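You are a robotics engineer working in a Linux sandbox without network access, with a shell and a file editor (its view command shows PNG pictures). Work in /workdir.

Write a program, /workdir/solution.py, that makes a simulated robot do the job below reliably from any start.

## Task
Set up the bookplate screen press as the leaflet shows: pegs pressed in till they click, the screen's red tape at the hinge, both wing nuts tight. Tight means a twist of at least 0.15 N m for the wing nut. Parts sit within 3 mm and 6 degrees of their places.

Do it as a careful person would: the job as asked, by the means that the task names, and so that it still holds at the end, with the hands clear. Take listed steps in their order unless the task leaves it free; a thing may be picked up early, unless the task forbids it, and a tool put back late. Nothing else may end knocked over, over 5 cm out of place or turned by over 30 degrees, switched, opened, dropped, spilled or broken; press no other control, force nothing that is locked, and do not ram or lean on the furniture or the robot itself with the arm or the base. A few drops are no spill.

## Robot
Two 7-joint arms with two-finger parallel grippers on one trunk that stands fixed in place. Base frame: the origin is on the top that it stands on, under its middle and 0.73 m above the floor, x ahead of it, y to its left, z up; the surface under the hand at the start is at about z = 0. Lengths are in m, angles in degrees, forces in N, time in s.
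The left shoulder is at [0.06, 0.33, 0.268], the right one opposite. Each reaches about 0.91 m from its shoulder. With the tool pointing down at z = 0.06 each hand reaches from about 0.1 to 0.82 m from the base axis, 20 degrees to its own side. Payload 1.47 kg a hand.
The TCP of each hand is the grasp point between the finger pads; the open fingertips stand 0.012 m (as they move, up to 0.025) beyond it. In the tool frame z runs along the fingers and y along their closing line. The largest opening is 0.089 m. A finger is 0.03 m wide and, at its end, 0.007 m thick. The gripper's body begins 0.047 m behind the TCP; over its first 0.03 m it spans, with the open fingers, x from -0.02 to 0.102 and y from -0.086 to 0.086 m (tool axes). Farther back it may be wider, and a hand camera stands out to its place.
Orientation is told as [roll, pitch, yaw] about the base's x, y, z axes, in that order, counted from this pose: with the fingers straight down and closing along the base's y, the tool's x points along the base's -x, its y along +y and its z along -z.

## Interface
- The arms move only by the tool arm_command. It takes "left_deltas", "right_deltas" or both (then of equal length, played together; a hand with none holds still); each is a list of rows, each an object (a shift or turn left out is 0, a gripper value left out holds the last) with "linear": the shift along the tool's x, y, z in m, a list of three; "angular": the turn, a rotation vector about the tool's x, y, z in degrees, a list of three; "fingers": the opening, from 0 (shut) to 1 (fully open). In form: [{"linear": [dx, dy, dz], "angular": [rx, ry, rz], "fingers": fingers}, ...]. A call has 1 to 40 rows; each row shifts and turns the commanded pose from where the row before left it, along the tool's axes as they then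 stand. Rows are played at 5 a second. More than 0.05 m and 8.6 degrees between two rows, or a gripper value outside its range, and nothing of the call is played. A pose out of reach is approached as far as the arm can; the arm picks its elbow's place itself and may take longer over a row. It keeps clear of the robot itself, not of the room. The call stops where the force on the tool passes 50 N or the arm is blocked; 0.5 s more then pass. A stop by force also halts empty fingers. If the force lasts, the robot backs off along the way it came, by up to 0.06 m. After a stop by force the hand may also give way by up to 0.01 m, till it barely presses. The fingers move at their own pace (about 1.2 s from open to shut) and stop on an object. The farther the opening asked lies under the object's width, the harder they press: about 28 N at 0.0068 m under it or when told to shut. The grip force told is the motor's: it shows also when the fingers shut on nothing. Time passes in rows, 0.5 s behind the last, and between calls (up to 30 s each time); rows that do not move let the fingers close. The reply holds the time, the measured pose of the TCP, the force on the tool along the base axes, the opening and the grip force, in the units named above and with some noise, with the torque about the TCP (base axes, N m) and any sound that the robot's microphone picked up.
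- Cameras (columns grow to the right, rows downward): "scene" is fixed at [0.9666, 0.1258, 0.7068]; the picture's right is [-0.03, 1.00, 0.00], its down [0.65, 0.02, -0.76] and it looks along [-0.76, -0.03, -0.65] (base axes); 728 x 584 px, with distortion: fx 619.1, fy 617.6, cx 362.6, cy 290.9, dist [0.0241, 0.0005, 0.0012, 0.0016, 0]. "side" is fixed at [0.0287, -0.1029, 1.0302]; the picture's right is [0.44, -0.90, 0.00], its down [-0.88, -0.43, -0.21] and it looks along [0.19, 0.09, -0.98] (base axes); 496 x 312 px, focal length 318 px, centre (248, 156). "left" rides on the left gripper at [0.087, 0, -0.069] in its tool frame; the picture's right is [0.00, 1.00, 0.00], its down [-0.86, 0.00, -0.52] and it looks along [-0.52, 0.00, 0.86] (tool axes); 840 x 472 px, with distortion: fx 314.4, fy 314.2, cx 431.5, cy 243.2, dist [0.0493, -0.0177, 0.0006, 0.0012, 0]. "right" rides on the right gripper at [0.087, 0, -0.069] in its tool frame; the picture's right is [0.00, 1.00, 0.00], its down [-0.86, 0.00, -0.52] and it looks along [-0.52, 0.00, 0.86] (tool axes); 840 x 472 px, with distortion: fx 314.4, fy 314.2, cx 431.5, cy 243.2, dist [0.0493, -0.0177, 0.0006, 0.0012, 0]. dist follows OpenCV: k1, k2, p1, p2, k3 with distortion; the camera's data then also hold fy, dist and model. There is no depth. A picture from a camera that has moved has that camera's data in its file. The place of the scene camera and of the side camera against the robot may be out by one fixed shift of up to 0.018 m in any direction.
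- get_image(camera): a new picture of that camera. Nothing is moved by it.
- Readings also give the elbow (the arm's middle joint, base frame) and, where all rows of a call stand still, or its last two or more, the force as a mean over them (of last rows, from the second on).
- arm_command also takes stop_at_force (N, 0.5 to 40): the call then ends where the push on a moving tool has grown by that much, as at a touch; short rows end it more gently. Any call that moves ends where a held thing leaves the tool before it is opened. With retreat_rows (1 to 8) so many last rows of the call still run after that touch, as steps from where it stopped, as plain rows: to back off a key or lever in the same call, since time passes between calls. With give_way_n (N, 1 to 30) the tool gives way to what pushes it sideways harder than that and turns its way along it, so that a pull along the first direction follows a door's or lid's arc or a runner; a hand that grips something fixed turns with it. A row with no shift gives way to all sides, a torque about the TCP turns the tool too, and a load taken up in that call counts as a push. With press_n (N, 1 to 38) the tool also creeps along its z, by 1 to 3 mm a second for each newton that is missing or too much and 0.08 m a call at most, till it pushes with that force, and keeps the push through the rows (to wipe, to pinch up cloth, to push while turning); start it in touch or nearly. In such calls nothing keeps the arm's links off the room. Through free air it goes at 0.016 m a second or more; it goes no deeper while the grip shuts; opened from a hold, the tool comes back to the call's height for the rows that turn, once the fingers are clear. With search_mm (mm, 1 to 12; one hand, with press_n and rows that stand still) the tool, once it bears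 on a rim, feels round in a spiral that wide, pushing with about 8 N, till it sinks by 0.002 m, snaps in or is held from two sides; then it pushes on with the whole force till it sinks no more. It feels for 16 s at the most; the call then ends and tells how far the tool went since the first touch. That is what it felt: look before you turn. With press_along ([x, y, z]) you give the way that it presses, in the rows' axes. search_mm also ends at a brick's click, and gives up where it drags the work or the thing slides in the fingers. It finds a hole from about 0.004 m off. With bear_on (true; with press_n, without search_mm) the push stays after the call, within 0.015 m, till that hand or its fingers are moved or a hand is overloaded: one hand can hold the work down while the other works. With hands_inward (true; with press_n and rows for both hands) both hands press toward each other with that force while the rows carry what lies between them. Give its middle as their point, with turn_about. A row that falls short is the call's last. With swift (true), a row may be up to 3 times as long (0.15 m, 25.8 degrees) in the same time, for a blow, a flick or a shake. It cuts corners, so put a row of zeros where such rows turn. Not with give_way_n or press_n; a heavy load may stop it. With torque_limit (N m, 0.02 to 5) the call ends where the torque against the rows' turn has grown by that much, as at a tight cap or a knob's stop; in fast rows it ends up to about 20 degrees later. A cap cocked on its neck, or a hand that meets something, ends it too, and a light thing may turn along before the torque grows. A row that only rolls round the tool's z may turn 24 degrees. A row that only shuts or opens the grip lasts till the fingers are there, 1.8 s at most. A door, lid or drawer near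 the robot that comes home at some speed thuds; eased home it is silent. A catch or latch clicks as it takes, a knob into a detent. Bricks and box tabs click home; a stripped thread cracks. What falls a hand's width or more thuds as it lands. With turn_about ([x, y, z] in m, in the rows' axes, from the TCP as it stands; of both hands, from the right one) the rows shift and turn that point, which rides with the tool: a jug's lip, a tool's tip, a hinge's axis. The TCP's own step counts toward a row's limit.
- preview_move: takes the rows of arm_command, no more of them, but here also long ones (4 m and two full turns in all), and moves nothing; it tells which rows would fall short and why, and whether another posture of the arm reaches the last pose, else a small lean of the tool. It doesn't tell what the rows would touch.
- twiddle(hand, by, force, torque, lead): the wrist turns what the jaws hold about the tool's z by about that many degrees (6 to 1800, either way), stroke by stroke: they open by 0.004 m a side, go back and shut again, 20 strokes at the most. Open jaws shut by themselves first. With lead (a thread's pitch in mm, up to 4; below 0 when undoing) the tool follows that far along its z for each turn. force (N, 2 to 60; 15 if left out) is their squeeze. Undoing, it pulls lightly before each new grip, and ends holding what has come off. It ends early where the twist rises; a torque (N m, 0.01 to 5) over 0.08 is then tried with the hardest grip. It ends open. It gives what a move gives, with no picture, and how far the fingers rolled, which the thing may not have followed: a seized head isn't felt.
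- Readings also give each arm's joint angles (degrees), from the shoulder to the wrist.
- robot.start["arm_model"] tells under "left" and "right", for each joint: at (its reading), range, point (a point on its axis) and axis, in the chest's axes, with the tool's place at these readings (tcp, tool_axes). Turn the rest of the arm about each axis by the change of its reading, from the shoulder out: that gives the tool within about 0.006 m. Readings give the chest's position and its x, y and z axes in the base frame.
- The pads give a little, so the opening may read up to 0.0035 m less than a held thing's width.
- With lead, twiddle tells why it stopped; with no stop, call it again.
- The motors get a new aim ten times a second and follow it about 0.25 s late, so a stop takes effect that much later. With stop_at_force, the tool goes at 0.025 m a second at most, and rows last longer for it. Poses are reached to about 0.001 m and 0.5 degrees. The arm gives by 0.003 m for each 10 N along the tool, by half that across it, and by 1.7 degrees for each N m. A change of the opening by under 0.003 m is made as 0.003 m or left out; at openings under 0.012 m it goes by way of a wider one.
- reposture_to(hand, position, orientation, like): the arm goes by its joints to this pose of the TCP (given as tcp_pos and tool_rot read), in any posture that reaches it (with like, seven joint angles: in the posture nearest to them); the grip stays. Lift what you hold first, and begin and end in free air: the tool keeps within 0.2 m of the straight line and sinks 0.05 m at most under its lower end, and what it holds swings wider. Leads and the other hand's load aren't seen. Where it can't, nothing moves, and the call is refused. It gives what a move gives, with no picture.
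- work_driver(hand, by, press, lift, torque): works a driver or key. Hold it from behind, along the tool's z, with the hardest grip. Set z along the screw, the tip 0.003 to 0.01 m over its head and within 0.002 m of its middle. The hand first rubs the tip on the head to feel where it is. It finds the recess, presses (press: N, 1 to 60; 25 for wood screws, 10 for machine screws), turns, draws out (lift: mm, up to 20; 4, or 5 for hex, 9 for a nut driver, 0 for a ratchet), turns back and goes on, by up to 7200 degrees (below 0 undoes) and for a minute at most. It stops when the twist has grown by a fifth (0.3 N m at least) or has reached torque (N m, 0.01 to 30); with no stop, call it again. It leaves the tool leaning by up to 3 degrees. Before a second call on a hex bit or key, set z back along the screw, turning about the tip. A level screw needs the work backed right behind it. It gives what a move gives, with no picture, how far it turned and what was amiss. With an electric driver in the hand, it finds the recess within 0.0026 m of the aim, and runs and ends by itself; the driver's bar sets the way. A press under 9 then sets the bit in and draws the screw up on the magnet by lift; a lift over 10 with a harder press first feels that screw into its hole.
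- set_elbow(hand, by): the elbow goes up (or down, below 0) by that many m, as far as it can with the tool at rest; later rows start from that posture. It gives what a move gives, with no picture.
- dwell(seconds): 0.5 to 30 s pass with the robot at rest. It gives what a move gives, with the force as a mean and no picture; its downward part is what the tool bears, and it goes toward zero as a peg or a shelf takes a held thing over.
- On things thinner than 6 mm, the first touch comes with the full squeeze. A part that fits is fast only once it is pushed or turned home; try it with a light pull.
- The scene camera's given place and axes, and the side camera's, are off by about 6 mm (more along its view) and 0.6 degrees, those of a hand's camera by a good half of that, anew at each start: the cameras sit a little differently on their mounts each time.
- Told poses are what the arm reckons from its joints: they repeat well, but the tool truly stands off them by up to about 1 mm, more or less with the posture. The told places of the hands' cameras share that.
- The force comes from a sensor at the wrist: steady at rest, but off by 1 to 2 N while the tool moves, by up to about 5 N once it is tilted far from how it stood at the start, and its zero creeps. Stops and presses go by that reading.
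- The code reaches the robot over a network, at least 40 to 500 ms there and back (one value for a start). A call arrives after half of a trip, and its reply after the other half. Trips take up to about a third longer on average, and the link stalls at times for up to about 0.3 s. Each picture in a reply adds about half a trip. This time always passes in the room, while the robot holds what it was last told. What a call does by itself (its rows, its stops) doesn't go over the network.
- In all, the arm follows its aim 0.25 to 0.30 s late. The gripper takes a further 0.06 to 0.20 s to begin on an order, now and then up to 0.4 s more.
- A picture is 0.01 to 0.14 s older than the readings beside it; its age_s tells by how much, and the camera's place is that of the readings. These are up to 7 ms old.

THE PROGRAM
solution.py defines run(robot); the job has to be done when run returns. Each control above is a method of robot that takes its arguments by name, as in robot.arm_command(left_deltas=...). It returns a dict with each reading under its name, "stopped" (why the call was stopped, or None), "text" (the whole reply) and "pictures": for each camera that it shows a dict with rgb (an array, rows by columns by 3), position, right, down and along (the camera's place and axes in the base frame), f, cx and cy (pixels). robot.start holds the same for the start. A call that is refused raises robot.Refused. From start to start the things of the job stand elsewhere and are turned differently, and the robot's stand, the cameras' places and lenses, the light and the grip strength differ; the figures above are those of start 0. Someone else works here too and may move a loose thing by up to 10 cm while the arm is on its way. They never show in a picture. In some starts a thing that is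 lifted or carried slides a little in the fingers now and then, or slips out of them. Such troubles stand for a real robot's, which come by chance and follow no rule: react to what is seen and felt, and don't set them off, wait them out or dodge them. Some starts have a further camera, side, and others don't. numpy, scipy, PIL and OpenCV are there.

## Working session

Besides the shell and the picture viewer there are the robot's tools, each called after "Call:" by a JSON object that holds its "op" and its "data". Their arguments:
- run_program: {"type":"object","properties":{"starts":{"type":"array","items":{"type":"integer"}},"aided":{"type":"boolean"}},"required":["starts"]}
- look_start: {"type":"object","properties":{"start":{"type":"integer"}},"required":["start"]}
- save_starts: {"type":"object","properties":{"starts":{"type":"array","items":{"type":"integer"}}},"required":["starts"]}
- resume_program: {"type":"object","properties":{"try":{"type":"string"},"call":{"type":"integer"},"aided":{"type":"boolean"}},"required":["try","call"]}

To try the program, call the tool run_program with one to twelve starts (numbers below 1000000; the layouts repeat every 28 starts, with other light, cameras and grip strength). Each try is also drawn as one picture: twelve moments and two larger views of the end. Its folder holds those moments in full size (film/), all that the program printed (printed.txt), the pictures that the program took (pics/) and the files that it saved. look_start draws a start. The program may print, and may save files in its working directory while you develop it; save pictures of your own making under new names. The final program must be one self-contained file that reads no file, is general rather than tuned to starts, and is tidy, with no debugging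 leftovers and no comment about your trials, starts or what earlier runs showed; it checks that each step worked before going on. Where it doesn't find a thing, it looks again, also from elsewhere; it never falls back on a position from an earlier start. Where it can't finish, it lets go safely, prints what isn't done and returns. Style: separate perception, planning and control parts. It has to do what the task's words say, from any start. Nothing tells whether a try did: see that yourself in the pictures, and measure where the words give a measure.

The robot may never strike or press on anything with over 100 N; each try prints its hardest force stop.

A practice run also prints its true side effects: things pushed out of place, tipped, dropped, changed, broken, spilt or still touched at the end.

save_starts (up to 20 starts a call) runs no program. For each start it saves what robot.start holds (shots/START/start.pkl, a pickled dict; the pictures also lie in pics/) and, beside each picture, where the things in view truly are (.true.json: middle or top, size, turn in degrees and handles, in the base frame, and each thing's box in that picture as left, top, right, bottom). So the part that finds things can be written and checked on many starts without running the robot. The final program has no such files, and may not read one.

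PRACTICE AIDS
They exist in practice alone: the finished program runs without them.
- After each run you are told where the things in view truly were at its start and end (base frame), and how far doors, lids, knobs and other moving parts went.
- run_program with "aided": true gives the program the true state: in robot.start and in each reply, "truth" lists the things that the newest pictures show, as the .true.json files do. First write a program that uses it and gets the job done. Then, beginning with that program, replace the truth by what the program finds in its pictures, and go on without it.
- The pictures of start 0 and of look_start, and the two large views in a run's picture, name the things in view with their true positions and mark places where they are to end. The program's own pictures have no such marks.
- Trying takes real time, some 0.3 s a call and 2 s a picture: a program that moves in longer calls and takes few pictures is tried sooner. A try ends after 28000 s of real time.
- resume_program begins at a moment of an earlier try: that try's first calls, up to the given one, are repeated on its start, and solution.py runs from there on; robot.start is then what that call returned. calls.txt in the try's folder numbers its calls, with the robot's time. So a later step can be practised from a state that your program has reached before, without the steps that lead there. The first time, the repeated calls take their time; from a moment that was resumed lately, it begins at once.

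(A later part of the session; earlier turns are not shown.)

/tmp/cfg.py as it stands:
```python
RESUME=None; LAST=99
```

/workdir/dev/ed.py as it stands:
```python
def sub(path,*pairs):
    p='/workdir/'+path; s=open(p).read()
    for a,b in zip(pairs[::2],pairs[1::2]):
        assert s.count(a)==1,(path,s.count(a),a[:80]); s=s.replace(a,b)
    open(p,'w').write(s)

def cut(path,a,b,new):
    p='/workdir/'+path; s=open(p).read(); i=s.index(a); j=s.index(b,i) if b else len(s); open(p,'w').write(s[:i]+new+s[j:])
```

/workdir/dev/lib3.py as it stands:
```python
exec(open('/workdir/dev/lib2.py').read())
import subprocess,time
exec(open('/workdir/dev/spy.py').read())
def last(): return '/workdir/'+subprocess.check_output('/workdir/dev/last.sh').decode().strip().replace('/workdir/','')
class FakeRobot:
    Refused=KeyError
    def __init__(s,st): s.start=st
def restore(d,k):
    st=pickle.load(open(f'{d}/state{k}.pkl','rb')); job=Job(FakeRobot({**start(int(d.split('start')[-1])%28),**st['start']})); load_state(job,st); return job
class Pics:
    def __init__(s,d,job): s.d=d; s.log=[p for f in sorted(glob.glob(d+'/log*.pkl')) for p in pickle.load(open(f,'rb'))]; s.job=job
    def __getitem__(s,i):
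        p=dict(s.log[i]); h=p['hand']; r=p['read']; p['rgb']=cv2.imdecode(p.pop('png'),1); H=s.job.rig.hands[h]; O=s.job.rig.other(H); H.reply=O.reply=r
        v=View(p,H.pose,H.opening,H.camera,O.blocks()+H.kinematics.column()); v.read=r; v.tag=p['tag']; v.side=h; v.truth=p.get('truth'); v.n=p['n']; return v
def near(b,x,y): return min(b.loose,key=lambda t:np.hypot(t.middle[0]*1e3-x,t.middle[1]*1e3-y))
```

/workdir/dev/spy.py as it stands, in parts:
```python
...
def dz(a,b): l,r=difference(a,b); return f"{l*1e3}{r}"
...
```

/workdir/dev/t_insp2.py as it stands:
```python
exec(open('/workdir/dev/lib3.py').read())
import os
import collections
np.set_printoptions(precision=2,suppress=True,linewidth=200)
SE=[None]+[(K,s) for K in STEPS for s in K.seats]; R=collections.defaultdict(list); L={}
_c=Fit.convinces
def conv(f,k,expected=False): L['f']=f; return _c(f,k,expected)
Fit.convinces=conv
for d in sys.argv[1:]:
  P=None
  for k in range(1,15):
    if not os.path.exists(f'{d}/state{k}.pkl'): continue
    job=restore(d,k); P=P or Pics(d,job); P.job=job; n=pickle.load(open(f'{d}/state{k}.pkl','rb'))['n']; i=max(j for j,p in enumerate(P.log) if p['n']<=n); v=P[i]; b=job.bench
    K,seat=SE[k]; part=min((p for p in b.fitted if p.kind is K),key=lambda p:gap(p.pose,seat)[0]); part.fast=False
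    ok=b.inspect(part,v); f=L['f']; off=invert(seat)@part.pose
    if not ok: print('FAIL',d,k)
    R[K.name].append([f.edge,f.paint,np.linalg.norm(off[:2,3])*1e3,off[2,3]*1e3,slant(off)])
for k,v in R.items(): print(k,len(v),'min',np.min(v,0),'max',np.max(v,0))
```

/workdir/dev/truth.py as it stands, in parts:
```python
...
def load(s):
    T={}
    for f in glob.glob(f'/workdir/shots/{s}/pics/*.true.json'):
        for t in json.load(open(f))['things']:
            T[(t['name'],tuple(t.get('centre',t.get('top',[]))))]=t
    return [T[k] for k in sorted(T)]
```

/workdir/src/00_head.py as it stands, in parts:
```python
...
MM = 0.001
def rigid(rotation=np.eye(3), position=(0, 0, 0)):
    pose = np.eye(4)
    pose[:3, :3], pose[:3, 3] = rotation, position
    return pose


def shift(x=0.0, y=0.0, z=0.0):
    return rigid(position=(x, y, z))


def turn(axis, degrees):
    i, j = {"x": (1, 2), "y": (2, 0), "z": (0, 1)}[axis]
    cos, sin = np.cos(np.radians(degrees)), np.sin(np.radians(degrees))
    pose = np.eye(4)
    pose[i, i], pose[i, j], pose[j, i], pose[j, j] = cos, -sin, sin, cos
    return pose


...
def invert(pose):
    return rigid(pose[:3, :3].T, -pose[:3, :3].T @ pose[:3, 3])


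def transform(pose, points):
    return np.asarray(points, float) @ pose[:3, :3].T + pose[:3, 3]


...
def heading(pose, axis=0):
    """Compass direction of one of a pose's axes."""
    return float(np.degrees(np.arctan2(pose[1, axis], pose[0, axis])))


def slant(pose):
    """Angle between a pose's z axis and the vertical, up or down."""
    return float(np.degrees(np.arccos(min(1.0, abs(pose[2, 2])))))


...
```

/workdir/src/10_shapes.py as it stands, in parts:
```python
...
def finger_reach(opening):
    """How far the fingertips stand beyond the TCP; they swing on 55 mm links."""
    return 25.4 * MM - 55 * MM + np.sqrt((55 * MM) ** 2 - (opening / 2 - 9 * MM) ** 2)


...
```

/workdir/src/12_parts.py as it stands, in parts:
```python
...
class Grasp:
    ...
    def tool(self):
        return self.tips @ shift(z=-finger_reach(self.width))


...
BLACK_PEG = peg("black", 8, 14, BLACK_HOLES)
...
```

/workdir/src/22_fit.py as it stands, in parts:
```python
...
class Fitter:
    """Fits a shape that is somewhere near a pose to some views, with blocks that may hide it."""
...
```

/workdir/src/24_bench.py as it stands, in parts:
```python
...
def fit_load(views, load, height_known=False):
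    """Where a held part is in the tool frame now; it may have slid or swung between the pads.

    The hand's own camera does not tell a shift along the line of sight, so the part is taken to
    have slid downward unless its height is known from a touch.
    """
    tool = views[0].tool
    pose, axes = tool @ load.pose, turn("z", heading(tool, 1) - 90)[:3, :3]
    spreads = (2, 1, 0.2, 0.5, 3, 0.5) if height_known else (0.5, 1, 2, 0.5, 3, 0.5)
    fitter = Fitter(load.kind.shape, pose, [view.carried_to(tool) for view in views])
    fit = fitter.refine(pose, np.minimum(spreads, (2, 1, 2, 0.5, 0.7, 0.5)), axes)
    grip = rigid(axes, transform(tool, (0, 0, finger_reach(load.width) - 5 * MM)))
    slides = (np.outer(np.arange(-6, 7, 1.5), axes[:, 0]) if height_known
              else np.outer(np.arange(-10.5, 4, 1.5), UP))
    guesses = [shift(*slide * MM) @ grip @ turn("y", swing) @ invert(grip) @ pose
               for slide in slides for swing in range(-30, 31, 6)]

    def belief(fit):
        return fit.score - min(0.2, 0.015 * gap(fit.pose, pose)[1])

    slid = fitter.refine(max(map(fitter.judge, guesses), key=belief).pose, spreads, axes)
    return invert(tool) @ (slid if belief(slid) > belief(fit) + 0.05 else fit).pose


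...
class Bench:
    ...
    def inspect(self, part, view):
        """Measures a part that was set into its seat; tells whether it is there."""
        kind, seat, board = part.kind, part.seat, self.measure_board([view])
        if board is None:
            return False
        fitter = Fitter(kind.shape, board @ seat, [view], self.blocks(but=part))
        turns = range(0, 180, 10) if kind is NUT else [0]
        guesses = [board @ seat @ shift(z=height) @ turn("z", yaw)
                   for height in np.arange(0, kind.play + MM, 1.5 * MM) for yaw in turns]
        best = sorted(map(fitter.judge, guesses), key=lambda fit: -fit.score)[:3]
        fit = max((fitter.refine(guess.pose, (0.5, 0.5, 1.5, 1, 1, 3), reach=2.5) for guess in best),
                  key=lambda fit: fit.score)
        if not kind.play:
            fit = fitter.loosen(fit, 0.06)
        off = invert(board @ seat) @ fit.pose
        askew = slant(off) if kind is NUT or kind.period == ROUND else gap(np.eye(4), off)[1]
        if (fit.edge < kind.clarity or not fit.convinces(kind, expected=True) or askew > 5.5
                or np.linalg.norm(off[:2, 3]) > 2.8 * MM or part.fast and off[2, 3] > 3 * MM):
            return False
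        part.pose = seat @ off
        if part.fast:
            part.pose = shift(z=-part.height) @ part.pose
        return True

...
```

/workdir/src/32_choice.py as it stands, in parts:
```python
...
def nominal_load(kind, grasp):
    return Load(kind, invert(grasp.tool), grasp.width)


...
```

View /tmp/o.png

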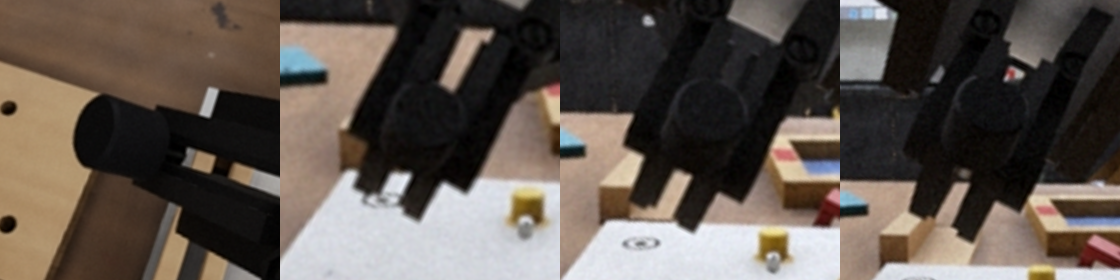

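```bash
cd /workdir && export OMP_NUM_THREADS=1 && cat > /tmp/e10.py <<'E'
exec(open('/workdir/dev/ed.py').read())
sub('src/24_bench.py','''    pose, axes = tool @ load.pose, turn("z", heading(tool, 1) - 90)[:3, :3]
''','''    pose = tool @ load.pose
    axes = (turn("z", heading(tool, 1) - 90) @ turn("x", np.degrees(np.arcsin(tool[2, 1]))))[:3, :3]
''','''    grip = rigid(axes, transform(tool, (0, 0, finger_reach(load.width) - 5 * MM)))
''','''    along = np.clip(transform(load.pose, load.kind.shape.middle)[0], -11 * MM, 11 * MM)
    grip = tool @ shift(along, 0, finger_reach(load.width) - 5 * MM)
''','''                or np.linalg.norm(off[:2, 3]) > 2.8 * MM or part.fast and off[2, 3] > 3 * MM):
''','''                or np.linalg.norm(off[:2, 3]) > 2.8 * MM
                or not -3 * MM < off[2, 3] < (3 * MM if part.fast else kind.rims[0])):
''')
E
python3 /tmp/e10.py; cat > /tmp/t11.py <<'E'
exec(open('/workdir/dev/lib3.py').read())
np.set_printoptions(precision=1,suppress=True,linewidth=200)
d='runs/038_start231'; job=restore(d,4); P=Pics(d,job); v=P[30]
c=[t for t in v.truth if 'black' in t['name'] and t['centre'][2]>.035][0]
l=min((nominal_load(BLACK_PEG,g) for g in BLACK_PEG.takes),key=lambda l:np.linalg.norm(transform(v.tool@l.pose,BLACK_PEG.shape.middle)-c['centre'])); l.width=.0055
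_r=Fitter.refine
def r(F,p,*a,**k): f=_r(F,p,*a,**k); print(dz(v.tool@l.pose,p),dz(v.tool@l.pose,f.pose),'%.2f %.2f %.2f'%(f.score,f.edge,f.paint)); return f
Fitter.refine=r
p=v.tool@fit_load([v],l); print((transform(p,BLACK_PEG.shape.middle)-c['centre'])*1e3,slant(p),c['tilt'],transform(invert(v.tool),c['centre'])*1e3,transform(l.pose,BLACK_PEG.shape.middle)*1e3)
E
python3 /tmp/t11.py
```

```text
[0. 0. 0.][0. 0. 0.] [ 0.2 -1.3 -0.3][ 0.5  0.1 -0. ] 1.21 0.79 0.84
[ 0.  0. -0.][ 0.  0. -0.] [ 0.2 -1.4 -0.5][ 1.3  0.1 -0. ] 1.23 0.81 0.84
[ 0.6 -0.2 -0.7] 50.52553193825086 50 [19.1  0.6 21. ] [19.2 -0.  20.1]
```

```bash
cd /workdir && ls && wc -l src/*.py && cat dev/mk.sh dev/build.sh && export OMP_NUM_THREADS=1 && python3 dev/lint.py -l | tail -20
```

```text
__pycache__
dev
old
pics
runs
shots
solution.py
src
start0
   229 src/00_head.py
    81 src/10_shapes.py
   181 src/12_parts.py
   238 src/20_perception.py
   204 src/22_fit.py
   401 src/24_bench.py
   255 src/30_planning.py
   350 src/32_choice.py
   320 src/40_control.py
   485 src/50_job.py
     9 src/90_run.py
  2753 total
#!/bin/bash
# mk.sh [state file] [last step] [extra tail]
cd /workdir; R=None; [ -n "$1" ] && [ "$1" != - ] && R="'/workdir/$1'"
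echo "RESUME=$R; LAST=${2:-99}" > /tmp/cfg.py
cat $(ls src/*.py | grep -v 90_run) dev/rec.py /tmp/cfg.py dev/spy.py $3 > solution.py; python3 -m py_compile solution.py
python3 dev/lint.py
#!/bin/bash
cd /workdir; cat src/*.py "$@" > solution.py; python3 -m py_compile solution.py
undefined self in top
undefined points in top
undefined enters in top
undefined leaves in top
no attribute part.tolist 2024
long 352 101 spreads:  how far it may lie off a guess at such a
long 762 101 return cv2.polylines(np.zeros(self.view.rgb.shape[
long 817 101 moved = self.view.project([transform(pose, self.sh
long 957 101 pose = contrast([board @ at(x) @ turn("z", yaw) fo
long 1192 101 fit = max((fitter.refine(guess.pose, (0.5, 0.5, 1.
long 1296 101 mask = (np.uint8(mask) & np.uint8(view.free) & vie
long 1308 101 """The unexplained patches of about the right size
long 1322 101 place, misfit = place + nearer * (view.eye - place
long 1327 101 """The level on which a thing lies that is seen fr
long 1722 104 best = Plan(self.side, ways[k, 0], joints[k], open
long 1741 101 """The best way to apply one of some grasps to a t
long 2000 103 """Whether the fingers have stopped on the thing o
long 2127 101 """Steps down onto a pose till it meets a force or
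long 2597 101 plan = rig.handiest([planner.screw(bench.board @ n
```

```bash
cd /workdir && cat src/50_job.py src/90_run.py
```

```text
# ======================================================================================
# The job
# ======================================================================================

class Scout:
    """Moves the cameras about to find the press and its parts."""

    def __init__(self, rig):
        self.rig, self.bench, self.looks = rig, rig.bench, 0

    def survey(self):
        """Maps the table, and takes some closer looks if parts are still missing then."""
        if not self.bench.loose:
            self._map_table()
        for _ in range(6):
            if any(self.bench.missing(kind) for kind in STEPS):
                self._look_further()

    def _map_table(self):
        """Finds the board, calibrates both cameras on it and looks over the whole table."""
        rig, bench = self.rig, self.bench
        for hand in sorted(rig.hands.values(), key=lambda hand: hand.sign * hand.pose[1, 3]):
            rig.park(hand)
        views = self._find_board()
        for hand in reversed(rig.hands.values()):
            end = 0.5 + hand.sign * bench.board[1, 3]
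            for y in np.linspace(0.1, end, int(np.ceil((end - 0.1) / 0.21)) + 1)[1:]:
                views.append(self._overview(hand, 0.28, y))
            self._calibrate(hand)
        for view in views:
            view.remount(view.camera.mount)
        bench.leaflet = leaflet_blocks(locate_leaflet(views, bench.board))
        bench.discover(views)

    def _overview(self, hand, x, y):
        self.rig.travel(hand, sight_pose((x, hand.sign * y, 0), 0.35, hand.sign * 90, 0))
        return self.rig.look(hand)

    def _find_board(self):
        views = []
        for x, y in ((0.3, 0.1), (0.33, 0.0), (0.27, 0.2)):
            views += [self._overview(hand, x, y) for hand in self.rig.hands.values()]
            for view in views[-2:]:
                if (board := spot_board(view)) is not None:
                    self.bench.set_board(board)
                    return views
        raise Trouble("the press board was not found")

    def _calibrate(self, hand):
        middle = transform(self.bench.board, RINGS.mean(0))
        away = middle - hand.kinematics.base
        bearing = np.degrees(np.arctan2(away[1], away[0]))
        for distance in (0.23, 0.2):
            views = [self.rig.view_of(middle, distance, bearing + hand.sign * yaw, lean, [hand])
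                     for yaw, lean in ((310, 10), (240, 35), (180, 0), (120, 35), (50, 0))]
            board = calibrate(hand.camera, list(filter(None, views)), self.bench.board)
            if board is not None:
                self.bench.board = board
                return
        raise Trouble(f"the {hand.side} camera could not be calibrated on the board's rings")

    def _look_further(self):
        """Takes a close look at an unsure thing, or else where the table has been seen least."""
        def reachable(points):
            return np.min([np.linalg.norm(points - hand.kinematics.base, axis=1)
                           for hand in self.rig.hands.values()], axis=0) < 0.78

        self.looks += 1
        unsure = [thing for thing in self.bench.loose if not thing.sure and thing.visits < 2]
        if unsure and self.looks % 3:
            thing = max(unsure, key=lambda thing: thing.score - thing.visits)
            thing.visits += 1
            target, distance = thing.middle, 0.19
        else:
            target, distance = self.bench.next_to_see(reachable), 0.24
        if view := self.rig.view_of(target, distance, 137.5 * self.looks, 15):
            self.bench.review(view)

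    def find(self, kind, looks):
        """Looks round till all things of a kind are surely known; tells whether they are."""
        for _ in range(looks):
            if self.bench.missing(kind):
                self._look_further()
        return not self.bench.missing(kind)


class Handler:
    """Picks things up, passes them on and lays them down."""

    def __init__(self, rig):
        self.rig, self.bench = rig, rig.bench

    def pick_up(self, thing, plan):
        """Grasps a thing; returns the hand, or None if a close look calls for another plan."""
        rig, hand = self.rig, self.rig.hands[plan.side]
        rig.shunned.append(plan.tool)
        rig.travel(hand, backed(plan.tool, STAND_OFF), plan.joints)
        hand.grip(plan.opening)
        view = rig.look(hand)
        if present := self.bench.remeasure(thing, view):
            rig.shunned.pop()
        self.bench.review(view)
        choices = all_round(thing.kind, [plan.grasp])
        plan = present and rig.planner(hand, thing).pick(thing, choices, near=plan.tool)
        if not plan or thing not in self.bench.loose:
            return None
        hand.grip(plan.opening)
        rig.shunned.append(plan.tool)
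        if abs(thing.roll) > 5:     # the lower wing's tip lies right on the table
            plan.tool = raised(plan.tool, -1 * MM)
        self._grasp(hand, thing, plan)
        rig.shunned.pop()
        self.bench.loose.remove(thing)
        first, second = way_out(hand.aim)
        hand.move(first, step=5 * MM)
        if plan.draws_back:
            hand.move(second)
        hand.check_load()
        return hand

    @staticmethod
    def _grasp(hand, thing, plan):
        hand.take(plan.tool, plan.grasp, thing.kind.name)
        off = difference(plan.tool, hand.pose)[0] * (1, 0, 1)
        hand.load = Load(thing.kind, invert(plan.tool @ shift(*off)) @ thing.pose, hand.opening,
                         thing.pose)

    def hand_over(self, giver, seat):
        """Passes what a hand holds to the other, in a grasp that can seat it; returns that hand."""
        rig, taker, load = self.rig, self.rig.other(giver), giver.load
        plans = plan_handover(rig.planner(giver), rig.planner(taker), load, seat)
        if not plans:
            raise Trouble(f"the hands cannot meet to pass the {load.kind.name}")
        give, take = plans
        on_part = invert(give.tool @ load.pose) @ take.tool
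        rig.travel(giver, give.tool, give.joints)
        views = [rig.measure_load(giver)]
        pose = offered = giver.pose @ load.pose
        rig.move(taker, backed(pose @ on_part, 2 * STAND_OFF), take.joints)
        taker.grip(take.opening)
        for distance in (2 * STAND_OFF, STAND_OFF, 15 * MM):
            if len(views) > 1 and taker.advance(backed(pose @ on_part, distance)):
                raise Trouble("the hands touched each other")
            views.append(rig.look(taker))
            pose = fit_offered(views, load.kind, offered)
        self._grasp(taker, Thing(load.kind, pose), replace(take, tool=pose @ on_part))
        giver.load, taker.load.rest = None, seat
        giver.grip(give.opening)
        giver.move(backed(giver.aim, 20 * MM), step=5 * MM)
        giver.follow([backed(giver.aim, 2 * STAND_OFF - 20 * MM)])
        taker.rest()
        taker.check_load()
        return taker

    def lay_down(self, hand):
        """Lays what a hand holds on a new, free place, if possible the same way up as before."""
        rig, load, planner = self.rig, hand.load, self.rig.planner(hand)
        places = free_places(rig.planners(), self.bench, load.kind, load.rest[:3, 3])
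        plan = (planner.set_down(load, load.rest, *places)
                or planner.set_down(load, DOWN @ load.pose, *places))
        if not plan:
            raise Trouble(f"there is no place to lay the {load.kind.name} down")
        rig.travel(hand, way_out(plan.tool)[-1], plan.joints)
        hand.rest()
        hand.advance(raised(plan.tool, LIFT))
        hand.check_load()
        hand.lower(plan.tool, 2.0)
        thing = Thing(load.kind, hand.pose @ load.pose)
        self.bench.loose.append(thing)
        hand.let_go(plan.opening)
        view = rig.look(hand)
        self.bench.remeasure(thing, view)
        self.bench.review(view)

    def set_aside(self, thing):
        """Lays a thing so that it is easy to get at; tells whether it can be picked up at all."""
        plan = plan_shift(self.rig.planners(thing), thing)
        if plan and (hand := self.pick_up(thing, plan)):
            tipped = easiest(rightings(thing), hand.pose) @ thing.pose
            hand.load.rest = rigid(tipped[:3, :3], thing.middle)
            self.lay_down(hand)
        return bool(plan)

    def clear(self, hand):
        """Backs a hand off after some trouble, and lays down what it still holds."""
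        if hand.load:
            hand.rest()
            if hand.has_lost_load:
                self.bench.lose(hand.load.kind, hand.pose[:3, 3])
                hand.load = None
        if hand.load:
            if hand.pose[2, 3] < 0.16 and hand.advance(raised(hand.aim, 35 * MM)):
                hand.advance(backed(hand.aim, STAND_OFF))
            self.lay_down(hand)
        elif hand.pose[2, 3] < 0.2:
            hand.advance(backed(hand.aim, STAND_OFF))

    def release(self, hand):
        """Lowers what a hand holds onto whatever is under it and lets go."""
        if hand.load:
            self.bench.lose(hand.load.kind, hand.pose[:3, 3])
            hand.advance(raised(hand.aim, -hand.aim[2, 3]))
            hand.let_go(hand.opening + 10 * MM)


class Setter:
    """Sets parts into their seats on the press and makes them fast."""
    PEG_PUSH = 40.0
    TORQUE = 0.35

    def __init__(self, rig):
        self.rig, self.bench = rig, rig.bench

    def place(self, hand, seat):
        """Brings what a hand holds into a seat and lets go; a peg is pressed home on the way."""
        kind = hand.load.kind
        try:
            plan = self._insert(hand, seat)
        except Trouble:
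            beside = np.linalg.norm((hand.pose - self.bench.board @ seat)[:2, 3])
            if not hand.has_lost_load or beside > 0.14:
                raise
            print(f"The {kind.name} slipped out of the fingers over its place.")
            return self._check_fallen(hand, seat)
        if kind in PEGS and not hand.clicked:
            hand.lower(plan.tool, self.PEG_PUSH)
        part = Thing(kind, invert(self.bench.board) @ plan.tool @ hand.load.pose, seat=seat,
                     fast=hand.clicked if kind in PEGS else kind is not NUT)
        self.bench.fitted.append(part)
        hand.let_go(plan.opening)
        self._confirm(part, hand)

    def _check_fallen(self, hand, seat):
        """Checks whether a part that slipped out over its seat has fallen into it."""
        kind, hand.load = hand.load.kind, None
        part = Thing(kind, seat, seat=seat, fast=not kind.play)
        hand.advance(raised(hand.aim, 25 * MM))
        hand.grip(MAX_OPENING / 2)
        self.bench.fitted.append(part)
        self._confirm(part, hand)

    def _insert(self, hand, seat):
        """Feels for the seat with what a hand holds; returns the plan with the tool's last goal."""
        load, kind = hand.load, hand.load.kind
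        plan, board = self._hover(hand, seat)
        height = kind.rims[0]
        for radius in (1.1 * MM, 1.7 * MM, 2.4 * MM):
            for offset in probe_offsets(radius):
                goal = nearest(seating_tools(load, board @ seat), hand.aim)
                aim = shift(*turn("z", heading(goal, 1) - 90)[:2, :2] @ offset) @ goal
                hand.move(raised(aim, height + 2.5 * MM))
                hand.settle()
                hand.rest()
                hand.check_load()
                height = hand.lower(aim, 5.0)
                if kind.play + 1.5 * MM < height < kind.rims[0] - 0.5 * MM and not hand.clicked:
                    height = hand.lower(aim, 12.0)
                if height < kind.entry or hand.clicked:
                    return replace(plan, tool=aim)
                hand.move(raised(aim, height + 2.5 * MM))
                if not offset.any():
                    excess = height - kind.rims[0]
                    if excess > 1 * MM:
                        load.pose = invert(goal) @ raised(goal @ load.pose, -excess)
                        height -= excess
                    board = self._measure(hand, height_known=excess > -0.5 * MM)
        raise Trouble(f"the {kind.name} did not go into its place")

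    def _hover(self, hand, seat):
        """Holds a part over its seat; returns the plan and the board's pose as seen from there."""
        load = hand.load
        for _ in range(3):
            plan = self.rig.planner(hand).put(load, self.bench.board @ seat)
            if not plan:
                raise Trouble(f"the {load.kind.name} cannot be seated as it is held")
            self.rig.travel(hand, raised(plan.tool, load.kind.rims[0] + HOVER), plan.joints)
            board = self._measure(hand)
            goal = nearest(seating_tools(load, board @ seat), plan.tool)
            if close(goal, plan.tool, 5 * MM, 5):
                return plan, board
        raise Trouble(f"the {load.kind.name} does not keep still in the fingers")

    def _measure(self, hand, height_known=False):
        """Measures the held part and the board; returns the board's pose."""
        view = self.rig.measure_load(hand, height_known)
        board = self.bench.measure_board([view], hand.load_blocks())
        return self.bench.board if board is None else board

    def _confirm(self, part, hand):
        """Checks that a part is in its seat; from two sides unless a click or a twist tells so."""
        middle, yaw = transform(self.bench.board, part.middle), heading(hand.pose) + 180
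        wanting = 1 if part.kind.play else 2
        for swerve in (0, 90, 270, 180, 45):
            view = (self.rig.view_of(middle, 0.17 + part.kind.shape.radius, yaw + swerve, 25)
                    if swerve else self.rig.look(hand))
            wanting -= bool(view and self.bench.inspect(part, view))
            if not wanting:
                return
        self.bench.fitted.remove(part)
        self.bench.lose(part.kind, middle)
        raise Trouble(f"the {part.kind.name} is not in its place")

    def _come_over(self, part, plan):
        """Brings a hand near a part in its seat and measures both it and the board from there."""
        hand = self.rig.hands[plan.side]
        self.rig.travel(hand, backed(plan.tool, STAND_OFF), plan.joints)
        hand.grip(plan.opening)
        if not self.bench.inspect(part, self.rig.look(hand)):
            self._confirm(part, hand)
            self.rig.shunned.append(plan.tool)
            raise Trouble(f"the {part.kind.name} did not show clearly")
        return hand

    def press_home(self, peg):
        """Takes a new hold of a peg that stands in its hole and presses it till it clicks."""
        rig = self.rig
        proud = Thing(peg.kind, raised(self.bench.board @ peg.seat, peg.kind.play))
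        plan = cheapest_of(planner.pick(proud, all_round(peg.kind, peg.kind.puts))
                           for planner in rig.planners(peg))
        if not plan:
            raise Trouble("no hand can get at the peg")
        hand = self._come_over(peg, plan)
        tool = raised(self.bench.board @ peg.seat, peg.kind.play) @ invert(proud.pose) @ plan.tool
        hand.take(tool, plan.grasp, peg.kind.name)
        hand.relax()
        hand.lower(raised(tool, -peg.kind.play), self.PEG_PUSH)
        peg.fast = hand.clicked
        hand.let_go(plan.opening)
        self._confirm(peg, hand)
        if not peg.fast:
            raise Trouble("the peg did not click")

    def tighten(self, nut):
        """Runs a wing nut down its stud by half turns till it takes the torque."""
        rig, bench = self.rig, self.bench
        plan = rig.handiest([planner.screw(bench.board @ nut.seat) for planner in rig.planners(nut)])
        if not plan:
            raise Trouble("no hand can turn the wing nut")

        def hold():
            """The tool pose that holds the nut as it stands now."""
            angle = (heading(plan.tool) - heading(bench.board @ nut.pose) + 90) % 180 - 90
            axis = transform(bench.board, nut.seat[:3, 3])
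            return shift(*axis[:2] - plan.tool[:2, 3], nut.height) @ plan.tool @ turn("z", angle)

        hand = self._come_over(nut, replace(plan, tool=hold()))
        hand.move(raised(hold(), STAND_OFF))
        hand.take(hold(), NUT_GRIP, NUT.name)
        try:
            tight = self._run_down(hand, plan.tool)
        finally:
            hand.let_go(WING_ROOM)
        self._confirm(nut, hand)
        nut.fast = tight and nut.height < 3 * MM
        if not nut.fast:
            raise Trouble(f"the wing nut is not tight, {nut.height / MM:.1f} mm above its seat")

    def _run_down(self, hand, middle):
        """Turns a held nut by strokes about a middle pose; tells whether it took the torque."""
        def rest_of_stroke():
            return 90 - difference(middle, hand.aim)[1][2]

        for stroke in range(20):
            hand.relax(3.0 if stroke < 2 else 1.0)
            if (hand.roll(rest_of_stroke(), THREAD_LEAD, 0.8 * self.TORQUE)
                    and hand.wrench(rest_of_stroke() + 10, self.TORQUE)):
                return True
            hand.regrip(-180, WING_ROOM)
        return False


class Job:
    """Sets the parts on the press one after the other."""
    ATTEMPTS = 12

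    def __init__(self, robot):
        self.rig = Rig(robot)
        self.bench, self.scout = self.rig.bench, Scout(self.rig)
        self.handler, self.setter = Handler(self.rig), Setter(self.rig)
        self.troubles = Trouble, robot.Refused, ValueError, cv2.error
        self.looked_under = False

    def steps(self):
        """Each step's name with the action that does it."""
        yield "finding the press and its parts", self.scout.survey
        for kind in STEPS:
            for number, seat in enumerate(kind.seats, 1):
                name = f"{kind.name} {number}" if len(kind.seats) > 1 else kind.name
                yield name, partial(self.install, kind, seat)

    def attempt(self, name, action):
        """Tries a step till it works; tells whether it did."""
        for _ in range(self.ATTEMPTS):
            try:
                action()
                return True
            except self.troubles as trouble:
                print(f"{name}: {trouble}")
                self.recover()
        return False

    def install(self, kind, seat):
        if not self.bench.part_in(seat):
            if kind is SCREEN:
                self.make_room(kind, self.bench.board @ seat)
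            self.setter.place(self.fetch(kind, self.bench.board @ seat), seat)
        part = self.bench.part_in(seat)
        if not part.fast:
            (self.setter.tighten if kind is NUT else self.setter.press_home)(part)

    def fetch(self, kind, seat):
        """Gets a thing of a kind into a grasp that can seat it; returns the hand.

        One that has fallen onto something is taken first, since it may be in the way.
        """
        for hand in self.rig.hands.values():
            if hand.load:
                self.handler.clear(hand)
        for _ in range(8):
            self.search(kind)
            wanted = self.bench.known(kind)
            wanted = [thing for thing in wanted if thing.floor and thing.sure] or wanted
            plans = {thing: plan for thing in wanted
                     if (plan := plan_fetch(self.rig.planners(thing), thing, seat))}
            if not plans:
                self.make_way(wanted, seat)
                continue
            thing = min(plans, key=lambda thing: (not thing.sure, plans[thing].cost))
            if hand := self.handler.pick_up(thing, plans[thing]):
                return self.handler.hand_over(hand, seat) if plans[thing].passed_on else hand
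        raise Trouble(f"no {kind.name} could be picked up")

    def search(self, kind):
        """Looks for the missing things of a kind; they may lie under a fallen squeegee."""
        if not self.scout.find(kind, 6):
            for thing in self.bench.known(SQUEEGEE):
                if slant(thing.pose) > 45 and not self.looked_under:
                    self.looked_under = True
                    self.bench.doubt(thing.middle)
                    self.handler.set_aside(thing)
            if not self.scout.find(kind, 16) and not self.bench.known(kind):
                raise Trouble(f"no {kind.name} was found")

    def make_room(self, kind, seat):
        """Moves the things at which no hand could get once a part is in a seat."""
        def shut_in(thing):
            return not plan_shift(self.rig.planners(thing, kind.shape.blocks(seat)), thing)

        later = STEPS[STEPS.index(kind) + 1:]
        for _ in range(4):
            things = [thing for thing in self.bench.loose if thing.kind in later and thing.sure]
            if not any(map(self.handler.set_aside, filter(shut_in, things))):
                break

    def make_way(self, wanted, seat):
        """Moves a thing that cannot be fetched from where it lies, or else what is in the way."""
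        kind = wanted[0].kind
        seatable = any(planner.put(nominal_load(kind, grasp), seat)
                       for planner in self.rig.planners() for grasp in kind.puts)
        places = np.array([thing.middle for thing in wanted] if seatable else [seat[:3, 3]])
        neighbours = {thing: min(block.distance(places).min() for block in thing.blocks)
                      for thing in self.bench.loose if thing.kind.seats}
        for thing in sorted(neighbours, key=neighbours.get):
            if neighbours[thing] < 0.1 and self.handler.set_aside(thing):
                return
        for thing in wanted:
            self.bench.forget(thing)
        raise Trouble(f"no hand can bring the {kind.name} from where it lies to its place")

    def recover(self):
        """Brings both hands clear and empty, so that a step can begin anew."""
        for hand in sorted(self.rig.hands.values(), key=lambda hand: bool(hand.load)):
            for remedy in (self.handler.clear,) * 3 + (self.handler.release,):
                try:
                    remedy(hand)
                    break
                except self.troubles as trouble:
                    print(f"clearing the {hand.side} hand: {trouble}")

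    def finish(self):
        """Parks both hands."""
        for hand in self.rig.hands.values():
            self.attempt(f"parking the {hand.side} hand", partial(self.rig.park, hand))


def run(robot):
    job = Job(robot)
    steps = list(job.steps())
    while steps and job.attempt(*steps[0]):
        steps.pop(0)
    job.finish()
    print("Not done: " + ", ".join(name for name, _ in steps) if steps else "The press is set up.")
```

```bash
cd /workdir && export OMP_NUM_THREADS=1 && (timeout 560 python3 dev/t_insp2.py runs/038_* 2>&1 | tail -30)
```

```text
FAIL runs/038_start224 14
FAIL runs/038_start234 6
FAIL runs/038_start234 7
yellow peg 36 min [ 0.63  0.39  0.02 -0.7   0.03] max [0.84 0.96 0.48 1.19 0.66]
black peg 24 min [ 0.63  0.6   0.04 -0.23  0.02] max [0.82 0.93 0.62 1.47 0.92]
platen 12 min [ 0.85  0.88  0.06 -0.38  0.06] max [0.94 0.97 0.8  0.3  0.94]
screen 12 min [ 0.8   0.75  0.16 -0.04  0.08] max [0.9  0.86 1.55 1.33 1.29]
jaw 22 min [ 0.56  0.63  0.16 -0.23  0.06] max [0.86 0.98 0.88 2.01 1.33]
spacer 22 min [ 0.68  0.45  0.02 -1.23  0.02] max [0.9  0.91 0.63 1.89 0.54]
wing nut 19 min [ 0.44  0.46  0.07 -0.87  0.1 ] max [0.61 0.88 1.09 1.53 0.48]
squeegee 9 min [0.55 0.9  0.16 0.   0.08] max [0.76 0.99 0.57 0.88 1.32]
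```

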